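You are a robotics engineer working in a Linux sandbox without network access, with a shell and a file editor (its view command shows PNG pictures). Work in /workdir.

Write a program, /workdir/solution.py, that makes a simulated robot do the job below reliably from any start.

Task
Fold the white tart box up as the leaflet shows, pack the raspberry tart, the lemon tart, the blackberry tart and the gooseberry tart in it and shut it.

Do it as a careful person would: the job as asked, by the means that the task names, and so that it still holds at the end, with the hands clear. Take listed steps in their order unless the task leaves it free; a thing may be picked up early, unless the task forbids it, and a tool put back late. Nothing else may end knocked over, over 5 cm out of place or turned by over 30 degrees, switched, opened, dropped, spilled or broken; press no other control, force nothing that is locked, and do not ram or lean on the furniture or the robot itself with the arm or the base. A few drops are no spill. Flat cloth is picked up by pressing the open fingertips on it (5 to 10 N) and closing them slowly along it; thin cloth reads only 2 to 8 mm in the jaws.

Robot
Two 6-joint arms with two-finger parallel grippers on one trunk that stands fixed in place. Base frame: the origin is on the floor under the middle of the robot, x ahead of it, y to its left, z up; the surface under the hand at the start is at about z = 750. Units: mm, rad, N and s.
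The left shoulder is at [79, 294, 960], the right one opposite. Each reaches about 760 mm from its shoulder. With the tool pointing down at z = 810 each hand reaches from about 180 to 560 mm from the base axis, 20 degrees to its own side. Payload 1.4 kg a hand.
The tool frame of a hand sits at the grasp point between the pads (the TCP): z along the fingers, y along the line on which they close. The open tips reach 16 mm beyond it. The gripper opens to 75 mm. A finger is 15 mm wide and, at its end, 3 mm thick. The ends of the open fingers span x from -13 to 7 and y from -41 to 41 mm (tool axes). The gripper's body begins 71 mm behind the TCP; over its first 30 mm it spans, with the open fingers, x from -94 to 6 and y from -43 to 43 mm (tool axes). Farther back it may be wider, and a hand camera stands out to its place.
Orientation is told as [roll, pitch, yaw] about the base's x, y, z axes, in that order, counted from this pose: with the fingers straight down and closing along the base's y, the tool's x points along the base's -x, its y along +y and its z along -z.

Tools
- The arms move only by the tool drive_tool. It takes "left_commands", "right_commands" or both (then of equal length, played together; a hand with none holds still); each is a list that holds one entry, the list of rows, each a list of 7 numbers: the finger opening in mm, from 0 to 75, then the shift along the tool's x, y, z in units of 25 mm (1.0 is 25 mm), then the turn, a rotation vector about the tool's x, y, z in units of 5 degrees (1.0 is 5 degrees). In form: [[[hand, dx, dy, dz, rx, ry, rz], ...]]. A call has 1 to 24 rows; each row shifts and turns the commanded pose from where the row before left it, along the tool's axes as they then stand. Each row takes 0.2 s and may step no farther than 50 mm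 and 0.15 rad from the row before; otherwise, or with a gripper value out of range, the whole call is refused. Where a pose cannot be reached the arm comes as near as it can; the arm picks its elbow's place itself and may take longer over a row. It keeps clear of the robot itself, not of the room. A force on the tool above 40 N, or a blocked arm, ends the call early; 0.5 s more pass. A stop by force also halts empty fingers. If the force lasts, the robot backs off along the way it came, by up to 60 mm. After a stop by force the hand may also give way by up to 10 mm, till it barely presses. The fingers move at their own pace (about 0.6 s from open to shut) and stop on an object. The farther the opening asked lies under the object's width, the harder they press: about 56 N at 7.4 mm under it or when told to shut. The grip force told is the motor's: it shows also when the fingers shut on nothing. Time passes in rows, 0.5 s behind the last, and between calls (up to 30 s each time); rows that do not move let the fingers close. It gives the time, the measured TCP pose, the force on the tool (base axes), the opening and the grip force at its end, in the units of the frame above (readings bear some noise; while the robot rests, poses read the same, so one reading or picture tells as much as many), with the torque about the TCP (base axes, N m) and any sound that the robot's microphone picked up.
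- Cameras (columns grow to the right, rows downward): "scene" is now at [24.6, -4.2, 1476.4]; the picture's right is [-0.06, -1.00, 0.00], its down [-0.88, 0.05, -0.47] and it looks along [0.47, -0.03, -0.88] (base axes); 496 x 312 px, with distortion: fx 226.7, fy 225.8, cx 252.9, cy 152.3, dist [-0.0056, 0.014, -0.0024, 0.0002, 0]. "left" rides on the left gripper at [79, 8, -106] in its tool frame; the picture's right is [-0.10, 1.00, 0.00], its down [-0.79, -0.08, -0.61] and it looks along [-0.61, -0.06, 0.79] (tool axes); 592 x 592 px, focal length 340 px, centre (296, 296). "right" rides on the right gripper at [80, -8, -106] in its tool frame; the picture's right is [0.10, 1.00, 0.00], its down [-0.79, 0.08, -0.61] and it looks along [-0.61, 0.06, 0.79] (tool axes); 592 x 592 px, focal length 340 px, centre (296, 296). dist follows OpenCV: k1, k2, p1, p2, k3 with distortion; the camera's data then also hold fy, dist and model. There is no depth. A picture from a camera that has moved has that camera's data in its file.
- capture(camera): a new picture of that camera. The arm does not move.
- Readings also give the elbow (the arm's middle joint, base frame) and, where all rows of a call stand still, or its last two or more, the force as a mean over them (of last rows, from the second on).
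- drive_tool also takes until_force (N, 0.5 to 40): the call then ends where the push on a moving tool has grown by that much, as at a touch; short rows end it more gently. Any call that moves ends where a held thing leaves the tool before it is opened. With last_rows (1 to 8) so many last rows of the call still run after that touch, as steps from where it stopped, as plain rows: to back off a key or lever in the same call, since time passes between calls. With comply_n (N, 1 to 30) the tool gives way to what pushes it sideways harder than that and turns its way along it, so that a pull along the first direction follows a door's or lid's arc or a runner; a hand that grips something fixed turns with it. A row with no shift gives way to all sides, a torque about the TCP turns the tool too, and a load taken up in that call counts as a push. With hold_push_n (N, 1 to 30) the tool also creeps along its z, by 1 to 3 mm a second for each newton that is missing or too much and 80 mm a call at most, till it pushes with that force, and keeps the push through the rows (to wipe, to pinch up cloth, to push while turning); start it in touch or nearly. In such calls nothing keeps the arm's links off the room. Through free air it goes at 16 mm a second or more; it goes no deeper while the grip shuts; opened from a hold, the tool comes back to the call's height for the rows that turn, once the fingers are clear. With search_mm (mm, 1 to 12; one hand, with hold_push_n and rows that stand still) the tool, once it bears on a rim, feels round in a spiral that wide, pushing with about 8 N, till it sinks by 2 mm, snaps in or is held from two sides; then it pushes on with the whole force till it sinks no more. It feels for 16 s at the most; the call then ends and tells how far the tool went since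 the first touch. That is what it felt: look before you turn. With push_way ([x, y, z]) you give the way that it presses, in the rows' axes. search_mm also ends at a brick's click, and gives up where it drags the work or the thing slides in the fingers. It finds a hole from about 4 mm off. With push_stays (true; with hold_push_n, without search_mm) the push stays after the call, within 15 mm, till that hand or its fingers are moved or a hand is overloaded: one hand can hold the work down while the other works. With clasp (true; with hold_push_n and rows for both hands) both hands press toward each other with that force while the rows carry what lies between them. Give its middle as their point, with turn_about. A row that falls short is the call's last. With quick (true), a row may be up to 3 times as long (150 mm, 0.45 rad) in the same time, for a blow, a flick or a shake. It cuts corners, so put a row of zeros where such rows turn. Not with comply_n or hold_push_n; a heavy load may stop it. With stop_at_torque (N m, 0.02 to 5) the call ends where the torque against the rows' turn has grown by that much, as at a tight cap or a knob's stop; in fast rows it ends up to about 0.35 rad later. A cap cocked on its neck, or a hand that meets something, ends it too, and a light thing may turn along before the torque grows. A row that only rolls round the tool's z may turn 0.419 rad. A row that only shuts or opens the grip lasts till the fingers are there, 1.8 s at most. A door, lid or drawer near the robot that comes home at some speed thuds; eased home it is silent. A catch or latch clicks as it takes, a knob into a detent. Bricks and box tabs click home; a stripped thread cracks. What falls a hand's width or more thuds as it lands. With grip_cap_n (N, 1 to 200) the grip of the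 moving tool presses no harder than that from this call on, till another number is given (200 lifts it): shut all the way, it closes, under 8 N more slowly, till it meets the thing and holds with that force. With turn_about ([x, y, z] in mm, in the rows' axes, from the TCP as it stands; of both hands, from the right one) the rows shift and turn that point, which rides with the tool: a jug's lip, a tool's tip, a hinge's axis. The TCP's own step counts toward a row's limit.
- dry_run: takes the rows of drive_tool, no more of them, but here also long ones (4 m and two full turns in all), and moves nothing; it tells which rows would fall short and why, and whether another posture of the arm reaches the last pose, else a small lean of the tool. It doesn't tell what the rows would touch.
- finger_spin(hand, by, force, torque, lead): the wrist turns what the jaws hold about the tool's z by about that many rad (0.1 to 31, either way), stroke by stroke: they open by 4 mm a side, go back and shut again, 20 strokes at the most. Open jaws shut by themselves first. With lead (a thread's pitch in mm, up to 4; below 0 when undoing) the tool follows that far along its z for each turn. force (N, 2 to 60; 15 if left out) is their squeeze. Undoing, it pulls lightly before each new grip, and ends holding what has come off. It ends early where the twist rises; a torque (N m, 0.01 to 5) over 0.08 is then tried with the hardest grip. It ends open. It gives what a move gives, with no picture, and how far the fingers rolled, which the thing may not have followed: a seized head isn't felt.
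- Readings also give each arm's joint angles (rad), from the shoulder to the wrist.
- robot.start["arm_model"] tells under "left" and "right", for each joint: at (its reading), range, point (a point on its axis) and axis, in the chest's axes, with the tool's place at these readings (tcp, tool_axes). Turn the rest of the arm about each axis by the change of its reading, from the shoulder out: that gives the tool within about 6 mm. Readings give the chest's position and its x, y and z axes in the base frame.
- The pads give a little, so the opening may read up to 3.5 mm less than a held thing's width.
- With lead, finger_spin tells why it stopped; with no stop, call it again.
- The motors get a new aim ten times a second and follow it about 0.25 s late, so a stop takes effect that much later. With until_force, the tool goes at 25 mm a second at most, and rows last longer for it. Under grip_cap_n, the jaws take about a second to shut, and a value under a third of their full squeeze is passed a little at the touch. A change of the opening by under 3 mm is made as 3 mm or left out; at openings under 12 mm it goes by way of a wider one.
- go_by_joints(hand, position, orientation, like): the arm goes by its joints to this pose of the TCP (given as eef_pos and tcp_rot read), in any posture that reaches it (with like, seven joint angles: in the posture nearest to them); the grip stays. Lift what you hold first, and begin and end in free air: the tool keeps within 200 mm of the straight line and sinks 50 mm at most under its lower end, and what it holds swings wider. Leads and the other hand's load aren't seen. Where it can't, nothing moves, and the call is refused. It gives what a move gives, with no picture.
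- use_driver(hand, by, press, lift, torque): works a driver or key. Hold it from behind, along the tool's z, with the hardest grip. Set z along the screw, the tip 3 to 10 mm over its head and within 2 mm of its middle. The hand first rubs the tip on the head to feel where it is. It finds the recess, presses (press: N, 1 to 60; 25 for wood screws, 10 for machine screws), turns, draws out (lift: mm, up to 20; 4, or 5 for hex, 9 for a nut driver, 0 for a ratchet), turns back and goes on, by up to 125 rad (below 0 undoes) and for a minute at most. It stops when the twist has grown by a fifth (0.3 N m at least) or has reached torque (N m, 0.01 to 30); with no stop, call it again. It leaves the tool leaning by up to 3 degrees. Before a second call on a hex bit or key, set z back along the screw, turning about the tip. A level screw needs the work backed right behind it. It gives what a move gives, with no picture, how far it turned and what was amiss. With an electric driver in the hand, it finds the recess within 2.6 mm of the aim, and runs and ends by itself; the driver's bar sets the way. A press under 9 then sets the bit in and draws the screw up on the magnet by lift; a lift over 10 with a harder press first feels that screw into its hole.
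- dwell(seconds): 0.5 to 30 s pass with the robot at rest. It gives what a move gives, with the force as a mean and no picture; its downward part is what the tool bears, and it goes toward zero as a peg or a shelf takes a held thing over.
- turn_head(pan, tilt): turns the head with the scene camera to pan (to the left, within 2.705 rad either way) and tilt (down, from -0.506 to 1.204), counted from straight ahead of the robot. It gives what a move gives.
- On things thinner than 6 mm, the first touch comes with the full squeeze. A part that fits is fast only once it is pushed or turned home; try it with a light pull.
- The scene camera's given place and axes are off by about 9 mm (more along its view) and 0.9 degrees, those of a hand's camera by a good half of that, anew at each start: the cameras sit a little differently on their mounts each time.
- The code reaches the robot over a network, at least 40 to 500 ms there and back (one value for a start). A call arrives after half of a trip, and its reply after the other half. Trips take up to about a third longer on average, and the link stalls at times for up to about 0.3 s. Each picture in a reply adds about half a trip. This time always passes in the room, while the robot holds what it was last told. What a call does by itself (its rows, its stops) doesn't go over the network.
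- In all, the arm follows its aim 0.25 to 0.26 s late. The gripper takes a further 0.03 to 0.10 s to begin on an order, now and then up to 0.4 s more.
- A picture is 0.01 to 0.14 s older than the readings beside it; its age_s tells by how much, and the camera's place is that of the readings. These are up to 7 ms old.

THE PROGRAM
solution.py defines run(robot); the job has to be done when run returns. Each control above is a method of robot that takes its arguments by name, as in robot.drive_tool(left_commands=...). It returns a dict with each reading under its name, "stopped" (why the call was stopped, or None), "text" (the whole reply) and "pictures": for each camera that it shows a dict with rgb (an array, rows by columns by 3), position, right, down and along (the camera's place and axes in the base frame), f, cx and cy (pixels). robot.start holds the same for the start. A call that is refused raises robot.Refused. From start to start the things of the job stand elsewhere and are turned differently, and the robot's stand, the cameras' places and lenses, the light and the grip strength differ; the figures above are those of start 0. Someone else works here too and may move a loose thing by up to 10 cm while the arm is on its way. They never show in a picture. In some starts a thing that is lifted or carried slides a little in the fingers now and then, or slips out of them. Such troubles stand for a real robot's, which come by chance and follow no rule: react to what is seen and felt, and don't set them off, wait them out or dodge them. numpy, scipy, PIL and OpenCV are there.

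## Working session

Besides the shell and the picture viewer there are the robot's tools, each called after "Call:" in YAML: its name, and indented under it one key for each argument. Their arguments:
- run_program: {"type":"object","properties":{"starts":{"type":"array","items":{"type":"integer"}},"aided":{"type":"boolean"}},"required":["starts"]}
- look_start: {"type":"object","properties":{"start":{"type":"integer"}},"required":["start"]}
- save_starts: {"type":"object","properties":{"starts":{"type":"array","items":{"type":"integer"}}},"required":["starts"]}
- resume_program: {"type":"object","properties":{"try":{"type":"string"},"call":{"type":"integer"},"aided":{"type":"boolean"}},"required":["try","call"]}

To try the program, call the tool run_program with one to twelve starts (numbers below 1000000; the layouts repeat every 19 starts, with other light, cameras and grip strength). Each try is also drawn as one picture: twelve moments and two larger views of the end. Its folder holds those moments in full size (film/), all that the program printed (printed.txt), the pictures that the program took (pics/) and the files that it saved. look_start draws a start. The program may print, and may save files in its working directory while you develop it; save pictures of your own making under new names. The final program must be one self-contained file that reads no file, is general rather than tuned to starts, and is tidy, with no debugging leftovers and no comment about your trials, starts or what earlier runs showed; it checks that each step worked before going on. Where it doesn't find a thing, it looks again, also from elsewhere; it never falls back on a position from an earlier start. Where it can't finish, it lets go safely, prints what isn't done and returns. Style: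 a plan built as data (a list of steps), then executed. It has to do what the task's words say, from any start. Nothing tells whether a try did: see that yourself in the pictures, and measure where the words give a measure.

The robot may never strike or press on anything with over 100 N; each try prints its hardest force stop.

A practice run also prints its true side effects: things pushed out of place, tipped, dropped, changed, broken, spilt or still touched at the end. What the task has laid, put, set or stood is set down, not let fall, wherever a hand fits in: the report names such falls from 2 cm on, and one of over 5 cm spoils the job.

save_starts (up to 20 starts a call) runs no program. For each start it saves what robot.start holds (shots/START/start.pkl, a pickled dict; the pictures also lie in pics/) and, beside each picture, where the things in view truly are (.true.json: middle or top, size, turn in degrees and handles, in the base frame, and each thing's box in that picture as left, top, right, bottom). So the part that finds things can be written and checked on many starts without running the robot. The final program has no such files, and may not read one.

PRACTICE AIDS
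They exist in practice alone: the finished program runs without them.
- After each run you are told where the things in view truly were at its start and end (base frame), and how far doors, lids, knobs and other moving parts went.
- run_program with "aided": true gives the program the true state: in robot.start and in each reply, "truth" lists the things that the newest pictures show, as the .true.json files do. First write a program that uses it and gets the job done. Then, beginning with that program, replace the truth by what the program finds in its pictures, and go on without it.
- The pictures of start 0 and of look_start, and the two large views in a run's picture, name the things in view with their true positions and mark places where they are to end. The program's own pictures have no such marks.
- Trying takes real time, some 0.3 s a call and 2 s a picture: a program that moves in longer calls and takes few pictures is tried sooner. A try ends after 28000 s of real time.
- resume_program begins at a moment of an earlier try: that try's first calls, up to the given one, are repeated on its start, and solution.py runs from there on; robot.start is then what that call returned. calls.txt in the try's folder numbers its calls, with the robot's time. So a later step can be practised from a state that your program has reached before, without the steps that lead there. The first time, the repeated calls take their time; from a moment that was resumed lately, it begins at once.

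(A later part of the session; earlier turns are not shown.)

```bash
cd /workdir && sed -n 1,360p crease.py
```

```text
class Crease:
    def __init__(s, key, point, out, length, flip=False, lean=0):
        s.key=key; s.p, s.u, s.L = np.r_[point, CARD], np.r_[out, 0.], length
        s.axis = np.cross(s.u, EZ)
        y = s.u * (-1 if flip else 1); s.side = -1 if flip else 1
        s.R = np.c_[np.cross(y, -EZ), y, -EZ] @ about(EY, -lean)
    def pose(s, d, phi, w, z=0, push=0, jaws=None):
        R = about(s.axis, phi) @ s.R
        return Pose(s.p - d * s.u + z * EZ + R[:, 1] * s.side * w / 2, R, w if jaws is None else jaws, -push * EZ)
def geom(c, d, al, s=0):
    a = np.radians(al); x, z = d + c.L * np.cos(a), c.L * np.sin(a); w = np.sqrt(x * x + z * z - s * s)
    return np.degrees(np.arctan2(z, x) - np.arctan2(s, w)), w
def face(c,a,w,r=16,hand=None,press=0):
    return Pose(c.p-1.5*EZ+about(c.axis,a)@c.u*r,about(c.axis,(a if hand is None else hand)-90)@c.R,w,-press*EZ)
def hold(rig,h,t):
    rig.reply=rig.robot.dwell(seconds=t); rig.after([h])
def let_go(rig,h,c,a0,b,r):
    rig.go(h,*[face(c,a,0,r) for a in np.linspace(a0,b,8)],face(c,b,60,r+2),face(c,b,60,r+2),face(c,b,60,r+2),face(c,90,60,r+2).but(shift=c.u*15*(b<70)),spin=8)
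def overfold(rig,h,c,top,r):
    rig.go(h,*[face(c,a,0,r,press=3) for a in np.arange(90,top+.1,4)],speed=99)
    hold(rig,h,8); let_go(rig,h,c,top,top*.6+3,r); rig.go(h,rig.goals[h].but(tip=[*rig.goals[h].tip[:2],70]))
def margin(rig,h,poses,other=None):
    arm=rig.arms[h]; o=rig.arms[[x for x in HANDS if x!=h][0]]; q=arm.q; m=1e9
    ob=o.balls(o.q if other is None else other,20)
    for i,p in enumerate(poses):
        q=rig.joints_for(h,p,q) if i else first_joints(rig,h,p)
        if q is None: return -99,None
        m=min(m,np.degrees(arm.chain.room(q))*2,arm.body_gap(q,p.width)-30,gap_between(arm.balls(q,p.width),ob)-28)
    return m,q
def first_joints(rig,h,p):
    arm=rig.arms[h]; W=rig.box.world(p.tip)-rig.box.rotation@p.rotation[:,2]*180-arm.chain.points[0]
    q=rig.joints_for(h,p,np.array([np.arctan2(W[1],W[0]),.6,1.5,.9,1.57,0]))
    if q is not None: q[5]=(q[5]+np.pi)%(2*np.pi)-np.pi
    return q
def reach_to(rig,h,p,z=90):
    """turns the hand the way that its wrist allows"""
    g=rig.goals[h]; arm=rig.arms[h]; a=g.but(tip=[*g.tip[:2],max(g.tip[2],z)],push=(0,0,0)); b=p.but(tip=[*p.tip[:2],max(p.tip[2],z)])
    qa,qb=rig.joints_for(h,a,arm.q),first_joints(rig,h,b); mid=[]
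    if qb is None: raise Trouble('no reach')
    if qa is not None:
        for s in (1/3,2/3):
            P,R=arm.true_pose(qa+(qb-qa)*s); t=a.tip+(b.tip-a.tip)*s; mid.append(Pose(t,rig.box.rotation.T@R,a.width+(b.width-a.width)*s))
    rig.go(h,a,*mid,b,p,spin=7.5)
travel=reach_to
def ear_path(sx,sy,flip,top=140,r=32,z=33):
    P=[]
    for b in np.arange(0,top+1,10):
        R=about(EZ,b*sx*sy); P.append(Pose(np.array([86.5*sx,88*sy,z])+R@EY*sy*r,R@attitude(90+180*flip),0))
    return P
def pin(rig,h,tip,R,N=10,w=0):
    p=Pose(tip,R,w); travel(rig,h,p.but(shift=EZ*20)); rig.go(h,p,p.but(push=-N*EZ),speed=6,rest=1)
def unpin(rig,h,z=60):
    g=rig.goals[h].but(push=(0,0,0)); rig.go(h,g,g.but(shift=EZ*z),speed=12)
LEAN=0
def left_R(phi,flip=False): c=Crease('',[0,0],[0,1],1,flip,LEAN); return about(c.axis,phi)@c.R
def dirv(a): return np.array([0,np.cos(np.radians(a)),np.sin(np.radians(a))])
CR={'FS':Crease('FS',[86.5,0],[1,0],49.1),'NS':Crease('NS',[-86.5,0],[-1,0],49.1),'IW':Crease('IW',[0,144],[0,1],49.6),
    'FWg':Crease('FWg',[81.5,-240],[1,0],41.5),'NW':Crease('NW',[-81.5,-240],[-1,0],41.5),'FL':Crease('FL',[0,-314],[0,-1],41)}
def variant(c,flip,along=0): return Crease(c.key,c.p[:2]+c.axis[:2]*along,c.u[:2],c.L,flip)
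def best(rig,h,c,top):
    o=[]
    for f in (0,1):
        v=variant(c,f); o.append((margin(rig,h,[v.pose(18,-3,75,0)]+[face(v,a,0) for a in range(70,top+1,10)]+[face(v,top,0)])[0],f,v))
    say(c.key,'margins',[round(x[0]) for x in o]); return max(o,key=lambda x:x[0])[2]
def carry(rig,h,x,y,th):
    g=rig.goals[h].but(push=(0,0,0)); new=Frame(x,y,np.radians(th)); P=[]
    for s in np.linspace(0,1,6)[1:]:
        f=Frame(*(rig.box.values+(new.values-rig.box.values)*s)); P.append(Pose(rig.box.local(f.world(g.tip)),rig.box.rotation.T@f.rotation@g.rotation,g.width))
    rig.go(h,*P,speed=12,spin=3,rest=1); rig.set_box(new)
def pressing(R,u,point,H,w,F):
    """the outer finger's tip on a point"""
    return Pose(point-about(np.cross(u,EZ),H-90)@u*w/2,about(np.cross(u,EZ),H-90)@R,w,-EZ*F)
def on_iw(g,u,r,F=0,w=0): return Pose(front_point(g,u,r,0)[0],left_R(g+u-90),w,-EZ*F)
def ease(rig,h,c,r,a=50):
    rig.go(h,face(c,90,50,r).but(shift=c.u*(r+4)*np.cos(np.radians(a))-EZ*r*(1-np.sin(np.radians(a)))*.5),speed=6,rest=1)
def truth_shape(rig): return Shape({MINE[k]:v for k,v in angles(rig.reply).items()})
def sight(rig,h,free=(),reach=25,swing=8):
    if not hasattr(rig,'shape'): rig.shape=truth_shape(rig)
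    if not hasattr(rig.robot,'r') or not hasattr(rig.robot.r,'finger_spin') or 'pictures' not in rig.robot.start:
        if 'truth' in rig.reply: from_truth(rig); rig.shape=truth_shape(rig)
        return
    v=rig.look(h); f=fit_box(v,rig.box,rig.shape,reach,swing,free); tip=rig.box.world(rig.where(h).tip)
    keep(rig,h,v)
    seen=f.pose[0]+f.pose[1]@v.rotation.T@(tip-v.position); T=v.rotation@f.pose[1].T; yaw=np.arctan2(T[1,0]-T[0,1],T[0,0]+T[1,1])
    o=tip-turn([0,0,yaw])@seen; b=tbox(rig.robot.last); A=angles(rig.robot.last); INV={v:k for k,v in MINE.items()}
    tb=Frame(b['centre'][0],b['centre'][1],np.radians(b['yaw']-180))
    say(f"  sight {f.share:.2f} {f.count:.0f} tip{seen.round(1).tolist()} vs truth{(seen-tb.local(tip)).round(1).tolist()} yaw{(np.degrees(yaw)-b['yaw']+360)%360-180:.1f} tilt{np.degrees(rotvec(T.T@turn([0,0,yaw])))[:2].round(1).tolist()}",*[f"{INV[k]}={f.shape.angles[k]:.0f}/{A.get(INV[k],-99):.0f}" for k in free])
    if f.share>.55: rig.set_box(Frame(o[0],o[1],yaw)); rig.shape=f.shape
    return f
def setang(rig,**k): rig.shape=rig.shape.but({MINE[n]:v for n,v in k.items()})
def nick(rig,h,c,top=32,N=17,S=12,d=18):
    t=-2.6
    travel(rig,h,c.pose(d, t, 75, 22)); sight(rig,h); rig.go(h, c.pose(d, t, 75, 6), speed=6, rest=2); sight(rig,h,reach=6,swing=2)
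    rig.go(h, c.pose(d, t, 75, 5), rest=1); rig.settle(h,1.5,2,(1,1,0))
    rig.go(h, c.pose(d, t, 75), c.pose(d, t, 75, 0, N), speed=3, rest=1); sight(rig,h,reach=6,swing=2)
    w1=c.L+12
    rig.go(h, *[c.pose(12+(w-w1)/2, t, w, 0, N, w-1.5) for w in np.linspace(75,w1,5)[1:]], speed=99, rest=1, grip_cap_n=200)
    rig.go(h, c.pose(12, t, w1, 0, N, 0), rest=3, grip_cap_n=S)
    w1=rig.reply[h+'_width']; d=w1-c.L
    if d<5: say('pin too near',d); d=12; w1=c.L+d
    rig.go(h, *[c.pose(d, p, w1, 0, N, 0) for p in np.arange(t,3,.6)],*[c.pose(d,*geom(c,d,a),0,N,0) for a in np.arange(6,top+.1,2)],speed=99)
    hold(rig,h,4); p,w=geom(c,d,top)
    rig.go(h,c.pose(d,p,75,0,N),speed=99,rest=1); rig.go(h,c.pose(d,p,75,0,0),c.pose(d,p,75,8,0),c.pose(d,0,75,8,0),spin=5)
    setang(rig,**{c.key:16}); sight(rig,h,[MINE[c.key]])
def bite(rig,h,c,al,z=4,top=86):
    D=c.L*np.sin(np.radians(al))-z
    span=lambda a: D/np.tan(np.radians(a))+3/np.sin(np.radians(a))
    def at(a,w,out=0,jaws=0):
        a=np.radians(a); return Pose(c.p+c.u*(c.L*np.cos(a)+1.5*np.sin(a)+out-w/2)+EZ*(c.L*np.sin(a)-3-D),c.R,jaws)
    rig.go(h,at(al,75,10,75),speed=5,rest=1)
    w=span(al); rig.go(h,at(al,w+6,3,w+6),speed=4,rest=2,grip_cap_n=200)
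    rig.go(h,at(al,w),at(al,w),*[at(a,span(a)) for a in np.arange(al,top+.1,2 if al<30 else 4)],speed=99)
    return c.L-D
def pinR(b,l,ro): return about(EZ,b)@about(EY,l)@about(EZ,ro)@DOWN
def ear(rig,h,sx,sy,top=140):
    k=('F' if sx>0 else 'N')+('Fe' if sy>0 else 'Be')
    m,P=max(((margin(rig,h,P)[0],P) for P in (ear_path(sx,sy,f,top) for f in (0,1))),key=lambda x:x[0]); say('ear margin',round(m))
    p=P[0].but(width=50,shift=EX*sx*9)
    travel(rig,h,p.but(shift=EZ*45)); sight(rig,h,reach=12,swing=4); rig.go(h,p,speed=9); rig.go(h,p.but(width=12),P[0],speed=3,rest=3,grip_cap_n=200)
    rig.go(h,*P,spin=6); hold(rig,h,7)
    n=int(top*.6/10+.5); rig.go(h,*P[:n-1:-1],P[n].but(width=8),P[n].but(width=14),P[n].but(width=30),P[n].but(width=30,shift=EZ*40),spin=7,speed=15); setang(rig,**{k:80})
def lpin(rig,x,b,l=48,N=8):
    if rig.goals['left'].push.any(): unpin(rig,'left',40)
    pin(rig,'left',[x,176,4.5],pinR(b,l,270),N)
def ears(rig):
    lpin(rig,0,120); ear(rig,'right',1,1); ear(rig,'right',1,-1); ear(rig,'right',-1,-1); lpin(rig,60,85); ear(rig,'right',-1,1)
    unpin(rig,'left'); park(rig,'left')
def park(rig,h): reach_to(rig,h,Pose(rig.box.local([230,400 if h=='left' else -400,930]),rig.box.rotation.T@attitude(0),75))
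def move_box(rig,x,y,th,h='right',sx=-1):
    k='near side' if sx<0 else 'far side'; c=pick_grip(rig,h,sx,90,[(x,y,th)]); a=rig.shape.angles[k]
    p=face(c,90,50,26).but(shift=c.u*30*np.cos(np.radians(a)))
    travel(rig,h,p.but(shift=EZ*55)); sight(rig,h,reach=15,swing=5); rig.go(h,p,speed=10)
    rig.go(h,p.but(width=14),face(c,86,0,26),rest=3,grip_cap_n=200); carry(rig,h,x,y,th)
    rig.go(h,face(c,a,0,26),face(c,a,14,26),face(c,a,40,26),face(c,a,40,26),face(c,90,40,80),speed=15); sight(rig,h,reach=15,swing=5)
def tilt_poses(sx,sy,flip,lean,y,top,z=24,a=96,N=5):
    c=CR['NS' if sx<0 else 'FS']; wall=about(c.axis,a-90)
    p=Pose(c.p-1.5*EZ+wall@EZ*(z-1.5)+EY*y*sy,wall@about(EX,lean*sy)@attitude(90+180*flip),0); H=np.array([0,91.6*sy,1.5])
    return [Pose(H+about(EX,-t*sy)@(p.tip-H),about(EX,-t*sy)@p.rotation,0,-EZ*N*min(1,.4+t/25)) for t in np.linspace(0,top,int(top/5)+1)]
def tilt(rig,h,sx,sy,lean,y,top,N=6):
    k='near side' if sx<0 else 'far side'; a=rig.shape.angles[k]; c=CR['NS' if sx<0 else 'FS']
    f=[f for f in (0,1) if tilt_poses(sx,sy,f,lean,y,top)[0].rotation[2,0]<0][0]
    P=tilt_poses(sx,sy,f,lean,y,top,N=N); p=tilt_poses(sx,sy,f,lean,y,0,a=90)[0].but(push=(0,0,0),shift=c.u*30*np.cos(np.radians(a)))
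    travel(rig,h,p.but(width=50,shift=EZ*60),120); sight(rig,h,reach=15,swing=5); rig.go(h,p.but(width=50),speed=10)
    rig.go(h,p.but(width=14),p,rest=3,grip_cap_n=200); rig.go(h,P[0],spin=3)
    rig.go(h,*P[:len(P)//2],spin=4,speed=10); rig.go(h,*P[len(P)//2:],spin=4,speed=10); hold(rig,h,8); rig.go(h,*P[::-1],spin=5,speed=15)
    rig.go(h,p,p.but(width=14),p.but(width=40),p.but(width=40),p.but(width=40,shift=EZ*80),speed=15)
def fold_over(rig,g0,r=26,x=0,F=10,drag=.42,lead=6):
    h='right'; R=left_R(0)
    at=lambda g,u,F=0,w=0,r=r,dy=0:on_iw(g,u,r,F,w).but(shift=[x,-dy,0],push=[0,-F*drag,-F])
    T0=max(g0,55); turned=lambda p:p.but(rotation=left_R(T0-90))
    travel(rig,h,turned(at(g0,0,0,60,75)),130); rig.go(h,turned(at(g0,0,0,60)),speed=8); rig.go(h,turned(at(g0,0,0,20)),at(T0,0),rest=4,grip_cap_n=200)
    rig.go(h,at(64,15),at(70,40),at(72,60,2),spin=4,speed=8); rig.go(h,at(80,66,F*.7,dy=lead/2),at(90,62,F,dy=lead),spin=3,speed=4); hold(rig,h,3)
    for g,u,H,w in ((90,75,140,16),(90,90,125,30),(90,110,105,40),(88,130,90,45),(84,148,90,45)):
        k=np.interp(u,[90,150],[1,-.5])
        rig.go(h,pressing(R,EY,front_point(g,u,r+2,2)[0]+[x,-lead*max(k,0),0],H,w,F).but(push=[0,-F*drag*k,-F]),spin=3,speed=4)
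    hold(rig,h,7)
    rig.go(h,*[pressing(R,EY,front_point(g,u,r+2,2)[0]+EX*x,90,45,F) for g,u,F in ((80,120,5),(65,100,2),(50,80,0))],speed=6); rig.go(h,rig.goals[h].but(shift=[0,10,30]))
def front_point(g,u,r,off=3.5):
    wt=np.interp(u,[0,40,125,180],[0,13,17,90])
    h0=np.array([0,91.6,1.5]); h1=h0+48.9*dirv(g); h2=h1+6.8*dirv(g+wt)
    return h2+r*dirv(g+u)+off*dirv(g+u-90),h0,(h1+h2)/2
def resync(rig,h):
    arm=rig.arms[h]; arm.q,arm.command=arm.joints(rig.reply),read_pose(rig.reply,h); arm.lead=np.zeros(6); rig.trim[h]=np.zeros(3)
    rig.goals[h]=rig.goals[h].but(push=(0,0,0)); rig.goals[h]=rig.where(h)
def straddle(rig,g0,u0,r=33,F=11,drag=.42,lead=5,x=0):
    h='right'; from_truth(rig); P=[]
    for g,u,f,w,ph,k in ((g0,u0-6,0,75,-10,0),(g0+4,u0+6,.4,75,-10,.6),((g0+90)/2+4,u0+14,.7,75,-10,1),(88,max(u0+18,98),1,66,-10,1),(90,115,1,52,-10,.5),(90,135,1,38,-8,0),(90,155,.7,25,-4,0),(90,175,.4,12,0,0)):
        p=front_point(g,u,r,2)[0]+[x,-lead*k*f,0]; P.append(Pose(p+about(EX,ph)@EY*w/2,left_R(ph),w,[0,-F*f*drag*k,-F*f]))
    travel(rig,h,P[0].but(shift=EZ*25),110); rig.go(h,P[0],speed=5)
    for p in P[1:]: rig.go(h,p,speed=2.5,grip_cap_n=200)
    rig.go(h,P[-1].but(width=0),rest=4); hold(rig,h,4)
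    rig.go(h,P[-1].but(width=16,push=(0,0,0)),rest=2); rig.go(h,P[-1].but(width=40,push=(0,0,0)),rest=2); rig.go(h,rig.goals[h].but(shift=EZ*70),speed=12)
def on_wall(c,a,r,H,w,F):
    p=c.p-1.5*EZ+about(c.axis,a)@(c.u*r-1.5*EZ)
    return pressing(c.R,c.u,p,H,w,F)
def press_over(rig,h,c,r,top=150,turn_to=122,F=14,wait=9):
    rig.go(h,*[face(c,a,0,r,press=3) for a in np.arange(90,turn_to+.1,4)],speed=99)
    a=turn_to
    rig.go(h,on_wall(c,a+2,r+1,a-4,6,4),on_wall(c,a+5,r+3,a-12,16,5),on_wall(c,a+9,r+5,a-22,28,6),on_wall(c,a+13,r+7,92,38,7),spin=3,speed=4)
    rig.go(h,on_wall(c,top,r+8,90,38,F),speed=2,rest=1); hold(rig,h,wait)
    rig.go(h,on_wall(c,135,r+8,90,38,4),on_wall(c,115,r+8,90,38,0),on_wall(c,88,r+8,90,38,0).but(shift=c.u*8),speed=5)
    rig.go(h,rig.goals[h].but(tip=[*rig.goals[h].tip[:2],75]))
def wall(rig,h,c,place=None,top=150):
    k=MINE[c.key]; nick(rig,h,c); r=bite(rig,h,c,rig.shape.angles[k]); hold(rig,h,3); ease(rig,h,c,r)
    setang(rig,**{c.key:48}); sight(rig,h,[k],reach=32)
    r=bite(rig,h,c,45,14)
    if place: carry(rig,h,*place)
    press_over(rig,h,c,r,top); setang(rig,**{c.key:88}); sight(rig,h,[k])
def side_crease(sx,flip,lam=0,along=0): return Crease('NS' if sx<0 else 'FS',[86.5*sx,along],[sx,0],49.1,flip,lam)
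def floor_gap(p):
    b=hand_balls(p.width+3); b=b[b[:,2]<-10]; return (((b[:,:3]-TIP)@p.rotation.T+p.tip)[:,2]-b[:,3]).min()-3
def pick_grip(rig,h,sx,top,places=()):
    o=[]; box=rig.box
    for f in (0,1):
        for lam in (0,20,40):
            for al in (-45,0,45):
                c=side_crease(sx,f,lam,al)
                if floor_gap(face(c,top,0,28))<2: continue
                m=margin(rig,h,[face(c,90,50,28).but(shift=EZ*60),face(c,90,50,28)])[0]
                for i,pl in enumerate(places or [None]):
                    if pl: rig.box=Frame(pl[0],pl[1],np.radians(pl[2]))
                    m=min(m,margin(rig,h,[face(c,a,0,28) for a in ((90,120,top) if i==0 else (90,))])[0]); rig.box=box
                o.append((min(m,35)-lam/10-abs(al)/20,m,f,lam,al,c))
    o=max(o,key=lambda x:x[0]); say('grip',sx,round(o[1]),o[2:5]); return o[-1]
def grip_wall(rig,h,c,r=28):
    a=rig.shape.angles[MINE[c.key]]; p=face(c,90,56,r).but(shift=c.u*(r+10)*np.cos(np.radians(a)))
    travel(rig,h,p.but(shift=EZ*55),110); sight(rig,h,reach=30,swing=8); rig.go(h,p,speed=10)
    rig.go(h,p.but(width=20),face(c,90,0,r),rest=3,grip_cap_n=200,speed=6)
def free_wall(rig,h,c,a,r=28):
    rig.go(h,face(c,a,0,r),spin=6); rig.go(h,face(c,a,14,r),face(c,a,40,r),face(c,a,40,r),face(c,90,40,85).but(shift=c.u*40*np.cos(np.radians(a))),speed=15)
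def over(rig,h,sx,top=150,places=()):
    c=pick_grip(rig,h,sx,top,places); grip_wall(rig,h,c)
    if places: carry(rig,h,*places[0])
    rig.go(h,*[face(c,a,0,28,press=4) for a in np.arange(90,top+.1,4)],speed=99); hold(rig,h,8)
    rig.go(h,*[face(c,a,0,28,press=2) for a in np.linspace(top,88,10)],speed=99)
    if len(places)>1: carry(rig,h,*places[1])
    free_wall(rig,h,c,88); measure(rig,h,c.key,c.key[0]+'Fe',c.key[0]+'Be')
def raise_side(rig,h,sx,top=108):
    c=best(rig,h,CR['NS' if sx<0 else 'FS'],top); k=MINE[c.key]
    nick(rig,h,c,N=12,S=9); r=bite(rig,h,c,rig.shape.angles[k])
    rig.go(h,*[face(c,a,0,r,press=2) for a in np.arange(90,top+.1,4.5)],speed=99); hold(rig,h,5)
    rig.go(h,*[face(c,a,0,r) for a in np.linspace(top,68,7)],speed=99); free_wall(rig,h,c,68,r); setang(rig,**{c.key:60}); sight(rig,h,[k],reach=30)
def quiet(on):
    global say
    if on: quiet.old=say; say=lambda *a:None
    else: say=quiet.old
def nick_test(rig,h,c,N,S,mode,t=-2.6,top=12,d0=20):
    quiet(True); o=[]
    def rec(): o.append(f"w{rig.reply[h+'_width']:.0f} G{rig.reply[h+'_gripper_force']:.0f} F{np.linalg.norm(rig.force(h)):.0f}"+('STOP' if rig.reply['stopped'] else ''))
    travel(rig,h,c.pose(d0,t,75,22),25); rig.go(h,c.pose(d0,t,75,6),speed=6,rest=2); sight(rig,h,reach=14,swing=4)
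    rig.go(h,c.pose(d0,t,75,5),rest=1); rig.settle(h,1.5,2,(1,1,0))
    rig.go(h,c.pose(d0,t,75),c.pose(d0,t,75,0,N),speed=3,rest=1); rec()
    A=np.arange(-1,top+.1,1.3)
    if mode=='cap':
        rig.go(h,*[c.pose(d0+(w-75)/4,t,w,0,N) for w in (72,69,66)],speed=99,rest=1,grip_cap_n=200); rec()
        rig.go(h,*[c.pose(15,t+(geom(c,15,a)[0]-t)*min(1,(a+1)/5),geom(c,15,a)[1],0,N,0) for a in A],speed=99,grip_cap_n=S)
    else:
        rig.go(h,*[c.pose(d0+(w-75)/4,t,w,0,N) for w in (72,69,66)],speed=99,rest=1,grip_cap_n=S); rec()
        rig.go(h,*[c.pose(14,t+(geom(c,14,a)[0]-t)*min(1,(a+1)/5),geom(c,14,a)[1],0,N,62.5 if a<4 else 59) for a in A],speed=99)
    rec(); got=angles(rig.reply).get(c.key,-99); p,w=geom(c,14,top)
    rig.go(h,c.pose(14,p,75,0,N),speed=99,rest=1,grip_cap_n=200); rig.go(h,c.pose(14,p,75,0,0),c.pose(14,p,75,8,0),c.pose(14,0,75,20,0),spin=5); resync(rig,h)
    quiet(False); say(c.key,N,S,mode,t,'->',round(got),'rest',round(angles(rig.reply).get(c.key,-99)),' | '.join(o))
def nick(rig,h,c,top=34,N=14,S=13,d0=20):
    t=-2.2; travel(rig,h,c.pose(d0,t,75,25)); sight(rig,h)
    for k in range(5):
        rig.go(h,c.pose(d0,t,75,6),speed=6,rest=2); sight(rig,h,reach=12,swing=3)
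        rig.go(h,c.pose(d0,t,75,5),rest=1); rig.settle(h,1.5,2,(1,1,0))
        rig.go(h,c.pose(d0,t,75),c.pose(d0,t,75,0,N),speed=3,rest=1)
        rig.go(h,*[c.pose(d0+(w-75)/4,t,w,0,N) for w in (72,69)],speed=99,grip_cap_n=200)
        rig.go(h,*[c.pose(d0+(w-75)/4,t,w,0,N,0) for w in np.linspace(68,60,9)],speed=99,rest=2,grip_cap_n=S)
        w1=rig.reply[h+'_width']; d=w1-c.L; p=t
        if d>5:
            rig.go(h,*[c.pose(d,p,w1,0,N,0) for p in np.arange(t,3,.6)],*[c.pose(d,*geom(c,d,a),0,N,0) for a in np.arange(6,top+.1,2)],speed=99)
            hold(rig,h,4); p,w=geom(c,d,top)
        d=max(d,5)
        rig.go(h,c.pose(d,p,75,0,N),speed=99,rest=1,grip_cap_n=200); rig.go(h,c.pose(d,p,75,0,0),c.pose(d,p,75,8,0),c.pose(d,0,75,8,0),spin=5)
        a=measure(rig,h,c.key)
        if a>9: return a
        say('nick again',w1); t+=.7 if w1>c.L-4 and d<=5 else -.7
        rig.go(h,c.pose(d0,t,75,25)); sight(rig,h)
    raise Trouble('nick')
def raise_side(rig,h,sx,top=100):
    c=best(rig,h,CR['NS' if sx<0 else 'FS'],top); k=MINE[c.key]
    r=bite(rig,h,c,nick(rig,h,c))
    rig.go(h,*[face(c,a,0,r,press=2) for a in np.arange(90,top+.1,5)],speed=99); hold(rig,h,5)
    rig.go(h,face(c,90,0,r)); ease(rig,h,c,r,56); rig.go(h,rig.goals[h].but(shift=EZ*40)); measure(rig,h,c.key)
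def keep(rig,h,v):
    b=tbox(rig.robot.last); KNOWN.update(angles(rig.reply)); KNOWN.update(angles(rig.robot.last))
    pickle.dump(dict(jpg=cv2.imencode('.png',v.rgb)[1],focal=v.focal,centre=v.centre,dist=v.dist,position=v.position,rotation=v.rotation,box=rig.box.values,truth=b,angles=dict(KNOWN),cam=h),open(f'see_{rig.robot.n:03d}.pkl','wb'))
KNOWN={}
def measure(rig,h,*keys):
    A=angles(rig.reply); setang(rig,**{k:A.get(k,0) for k in keys}); sight(rig,h,reach=30,swing=8); return A.get(keys[0],0)
def nick(rig,h,c,a0,t=-2.2,N=14,S=13,d0=20):
    s=0
    if a0>4: t=-.5; s=c.L*np.sin(np.radians(a0))+.5
    top=32+1.6*a0
    rig.go(h,c.pose(d0,t,75,6),speed=6,rest=2); sight(rig,h,reach=12,swing=3)
    rig.go(h,c.pose(d0,t,75,5),rest=1); rig.settle(h,1.5,2,(1,1,0))
    rig.go(h,c.pose(d0,t,75),c.pose(d0,t,75,0,N),speed=3,rest=1)
    rig.go(h,*[c.pose(d0+(w-75)/4*(s==0),t,w,0,N) for w in (72,69)],speed=99,grip_cap_n=200)
    rig.go(h,*[c.pose(d0+(w-75)/4*(s==0),t,w,0,N,0) for w in np.linspace(68,60,9)],speed=99,rest=2,grip_cap_n=S)
    w1=rig.reply[h+'_width']; d=w1-c.L*np.cos(np.radians(a0)); p=t
    if d>5:
        rig.go(h,*[c.pose(d,p,w1,0,N,0) for p in np.arange(t,3,.6)],*[c.pose(d,*geom(c,d,a,s),0,N,0) for a in np.arange(a0+6,top+.1,2)],speed=99,rest=10+10*(s>0))
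        p,w=geom(c,d,top,s)
    d=max(d,5)
    rig.go(h,c.pose(d,p,75,0,N),speed=99,rest=1,grip_cap_n=200); rig.go(h,c.pose(d,p,75,0,0),c.pose(d,p,75,8,0),c.pose(d,0,75,8,0),c.pose(d0,0,75,30,0),spin=5)
def raise_side(rig,h,sx,place=None):
    c=best(rig,h,CR['NS' if sx<0 else 'FS'],120); a=rig.shape.angles[MINE[c.key]] if hasattr(rig,'shape') else 0
    travel(rig,h,c.pose(20,0,75,30)); sight(rig,h)
    for k in range(6):
        if a>21: break
        nick(rig,h,c,a); a=measure(rig,h,c.key)
    r=bite(rig,h,c,a,top=88)
    if place: carry(rig,h,*place)
    hold(rig,h,4); ease(rig,h,c,r,50); rig.go(h,rig.goals[h].but(shift=EZ*40)); measure(rig,h,c.key)
def over_path(g0,lean,x=0,bias=4):
    c=Crease('',[0,0],[0,1],1,False,lean); P=[]
    for g,u,r,psi,w,F in ((g0-10,0,22,50,0,0),(g0+5,2,22,50,0,1),(68,4,26,48,0,2),(90,8,30,45,0,3),(92,45,30,42,24,5),(92,70,30,36,-1,5),(92,90,30,32,-1,5),(91,120,30,24,-1,5),(90,150,28,10,-1,4),(90,178,26,-2,-1,0)):
        T=g+u; U=front_point(g,u,r,np.interp(T,[90,180,230],[4,2,1.5]))[0]+EX*x; e=dirv(-psi); back=w<0
        if back: w=(93.1-U[1])/e[1]
        push=dirv(T+90)*F if not back else np.array([0,-bias*min(1,(270-T)/50),F*min(0,dirv(T+90)[2])])
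        P.append(Pose(U+e*w/2,about(EX,-psi)@c.R,w,push))
    return P
def hold_pose(sx,y,lean,flip): return Pose([86.5*sx,y,26],about(EX,lean)@attitude(90+180*flip),0)
def hold_side(rig,h,sx,y,lean,f,place=None,N=10):
    k='near side' if sx<0 else 'far side'; a=rig.shape.angles[k]
    g=hold_pose(sx,y,lean,f); p=g.but(shift=EX*sx*30*np.cos(np.radians(a)))
    travel(rig,h,p.but(width=50,shift=EZ*60),110); sight(rig,h,reach=25,swing=6); rig.go(h,p.but(width=50),speed=10)
    rig.go(h,p.but(width=14),g,rest=3,grip_cap_n=200)
    if place: carry(rig,h,*place)
    rig.go(h,g.but(push=-N*EZ),rest=1)
def iw_pose(g,u,r,w,flip,x=0,T=None): return Pose(front_point(g,u,r,0)[0]+EX*x,left_R((g+u if T is None else T)-90,flip),w)
def crease_inner(rig,h,g0,top=145,r=24):
    o=[]
    for f in (0,1):
        for T0 in (60,75,90):
            x=25*(1 if left_R(0,f)[0,0]>0 else -1)
            m=margin(rig,h,[iw_pose(g0,0,r,70,f,x,T0).but(shift=EZ*50)]+[iw_pose(g0,T-g0,r,0,f,x) for T in np.linspace(T0,top,6)])[0]
            o.append((min(m,30)-(T0-60)/5,m,f,T0,x))
    _,m,f,T0,x=max(o); say('inner',round(m),f,T0,x)
    p=iw_pose(g0,0,r,70,f,x,T0)
    travel(rig,h,p.but(shift=dirv(T0)*55),110); sight(rig,h,reach=25,swing=6); rig.go(h,p,speed=8)
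    rig.go(h,p.but(width=40),iw_pose(g0,(T0-g0)/2,r,20,f,x,T0),iw_pose(g0,T0-g0,r,0,f,x),rest=3,grip_cap_n=200,speed=3)
    rig.go(h,*[iw_pose(g0,T-g0,r,0,f,x) for T in np.arange(T0,top+.1,5)],speed=99); hold(rig,h,6)
    u=.64*(top-g0-12)
    rig.go(h,*[iw_pose(g0,T-g0,r,0,f,x) for T in np.linspace(top,g0+u,9)],speed=99)
    rig.go(h,iw_pose(g0,u,r,14,f,x),iw_pose(g0,u,r,40,f,x),iw_pose(g0,u,r,40,f,x),iw_pose(g0,u,r+45,40,f,x),speed=15)
def over_path(g0,u0,lean,x=0,bias=4):
    c=Crease('',[0,0],[0,1],1,False,lean); P=[]
    for g,u,r,psi,w,F in ((g0-12,u0,26,50,20,0),(g0+5,u0+3,28,50,20,1),(68,u0+8,30,48,24,2),(90,u0+16,30,42,30,3),(92,90,30,32,-1,5),(91,120,30,24,-1,5),(90,150,28,10,-1,4),(90,178,26,-2,-1,0)):
        T=g+u; U=front_point(g,u,r,np.interp(T,[90,180,230],[4,2,1.5]))[0]+EX*x; e=dirv(-psi); back=w<0
        if back: w=(93.1-U[1])/e[1]
        push=dirv(T+90)*F if not back else np.array([0,-bias*min(1,(270-T)/50),F*min(0,dirv(T+90)[2])])
        P.append(Pose(U+e*w/2,about(EX,-psi)@c.R,w,push))
    return P
def over_path(g0,u0,lean,x=0,bias=5,r=33,z=25):
    c=Crease('',[0,0],[0,1],1,False,lean); P=[]; B=np.array([x,93.1,z])
    for g,u,F,w in ((g0-8,u0,0,16),(g0+8,u0+3,1,30),(58,u0+12,2,56),(75,u0+18,3,60)):
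        U=front_point(g,u,r,3)[0]+EX*x; P.append(Pose(U+dirv(-50)*w/2,about(EX,-50)@c.R,w,dirv(g+u+90)*F))
    for T,down in ((172,4),(185,5),(200,5),(220,5),(240,4),(255,3),(268,2)):
        U=front_point(90,T-90,r,1.5)[0]+EX*x; e=B-U; psi=np.degrees(np.arctan2(-e[2],e[1]))
        if psi<0: psi=0; e[2]=0
        P.append(Pose(U+e/2,about(EX,-psi)@c.R,np.linalg.norm(e),[0,-bias*min(1,.5+(T-172)/40),-down]))
    return P
def rpin(rig,y=-150,N=12):
    o=[]
    for yaw in (90,270):
        for l in (0,15,-15):
            p=Pose([0,y,3],about(EX,l)@attitude(yaw),60); o.append((min(margin(rig,'right',[p.but(shift=EZ*90),p])[0],30)-abs(l)/5,yaw,l,p))
    p=max(o,key=lambda x:x[0])[-1]; pin(rig,'right',p.tip,p.rotation,N,60)
def corner_pose(psi,z,down,bias=5,lean=15,x=0,under=0):
    c=Crease('',[0,0],[0,1],1,False,lean); a=np.radians(psi); w=9.5*np.cos(a)+(52-z)*np.sin(a)
    return Pose(np.array([x,93.1,z])-dirv(-psi)*w/2,about(EX,-psi)@c.R,w-under,[0,-bias,-down])
def rolled(d,lean,x=0,s=25,F=8,jaws=0,bias=4):
    c=Crease('',[0,0],[0,1],1,False,lean); w=(9.8+s*np.sin(np.radians(d)))/np.cos(np.radians(d)); R=about(EX,d)
    return Pose(np.array([x,93.1,51])+R@np.array([0,-w/2,-s]),R@c.R,jaws,[0,-bias,-F])
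def hem_point(g,wt,iw,r,off):
    h2=np.array([0,91.6,1.5])+48.9*dirv(g)+6.8*dirv(g+wt); T=g+wt+iw
    return h2+r*dirv(T)+off*dirv(T-90)
```

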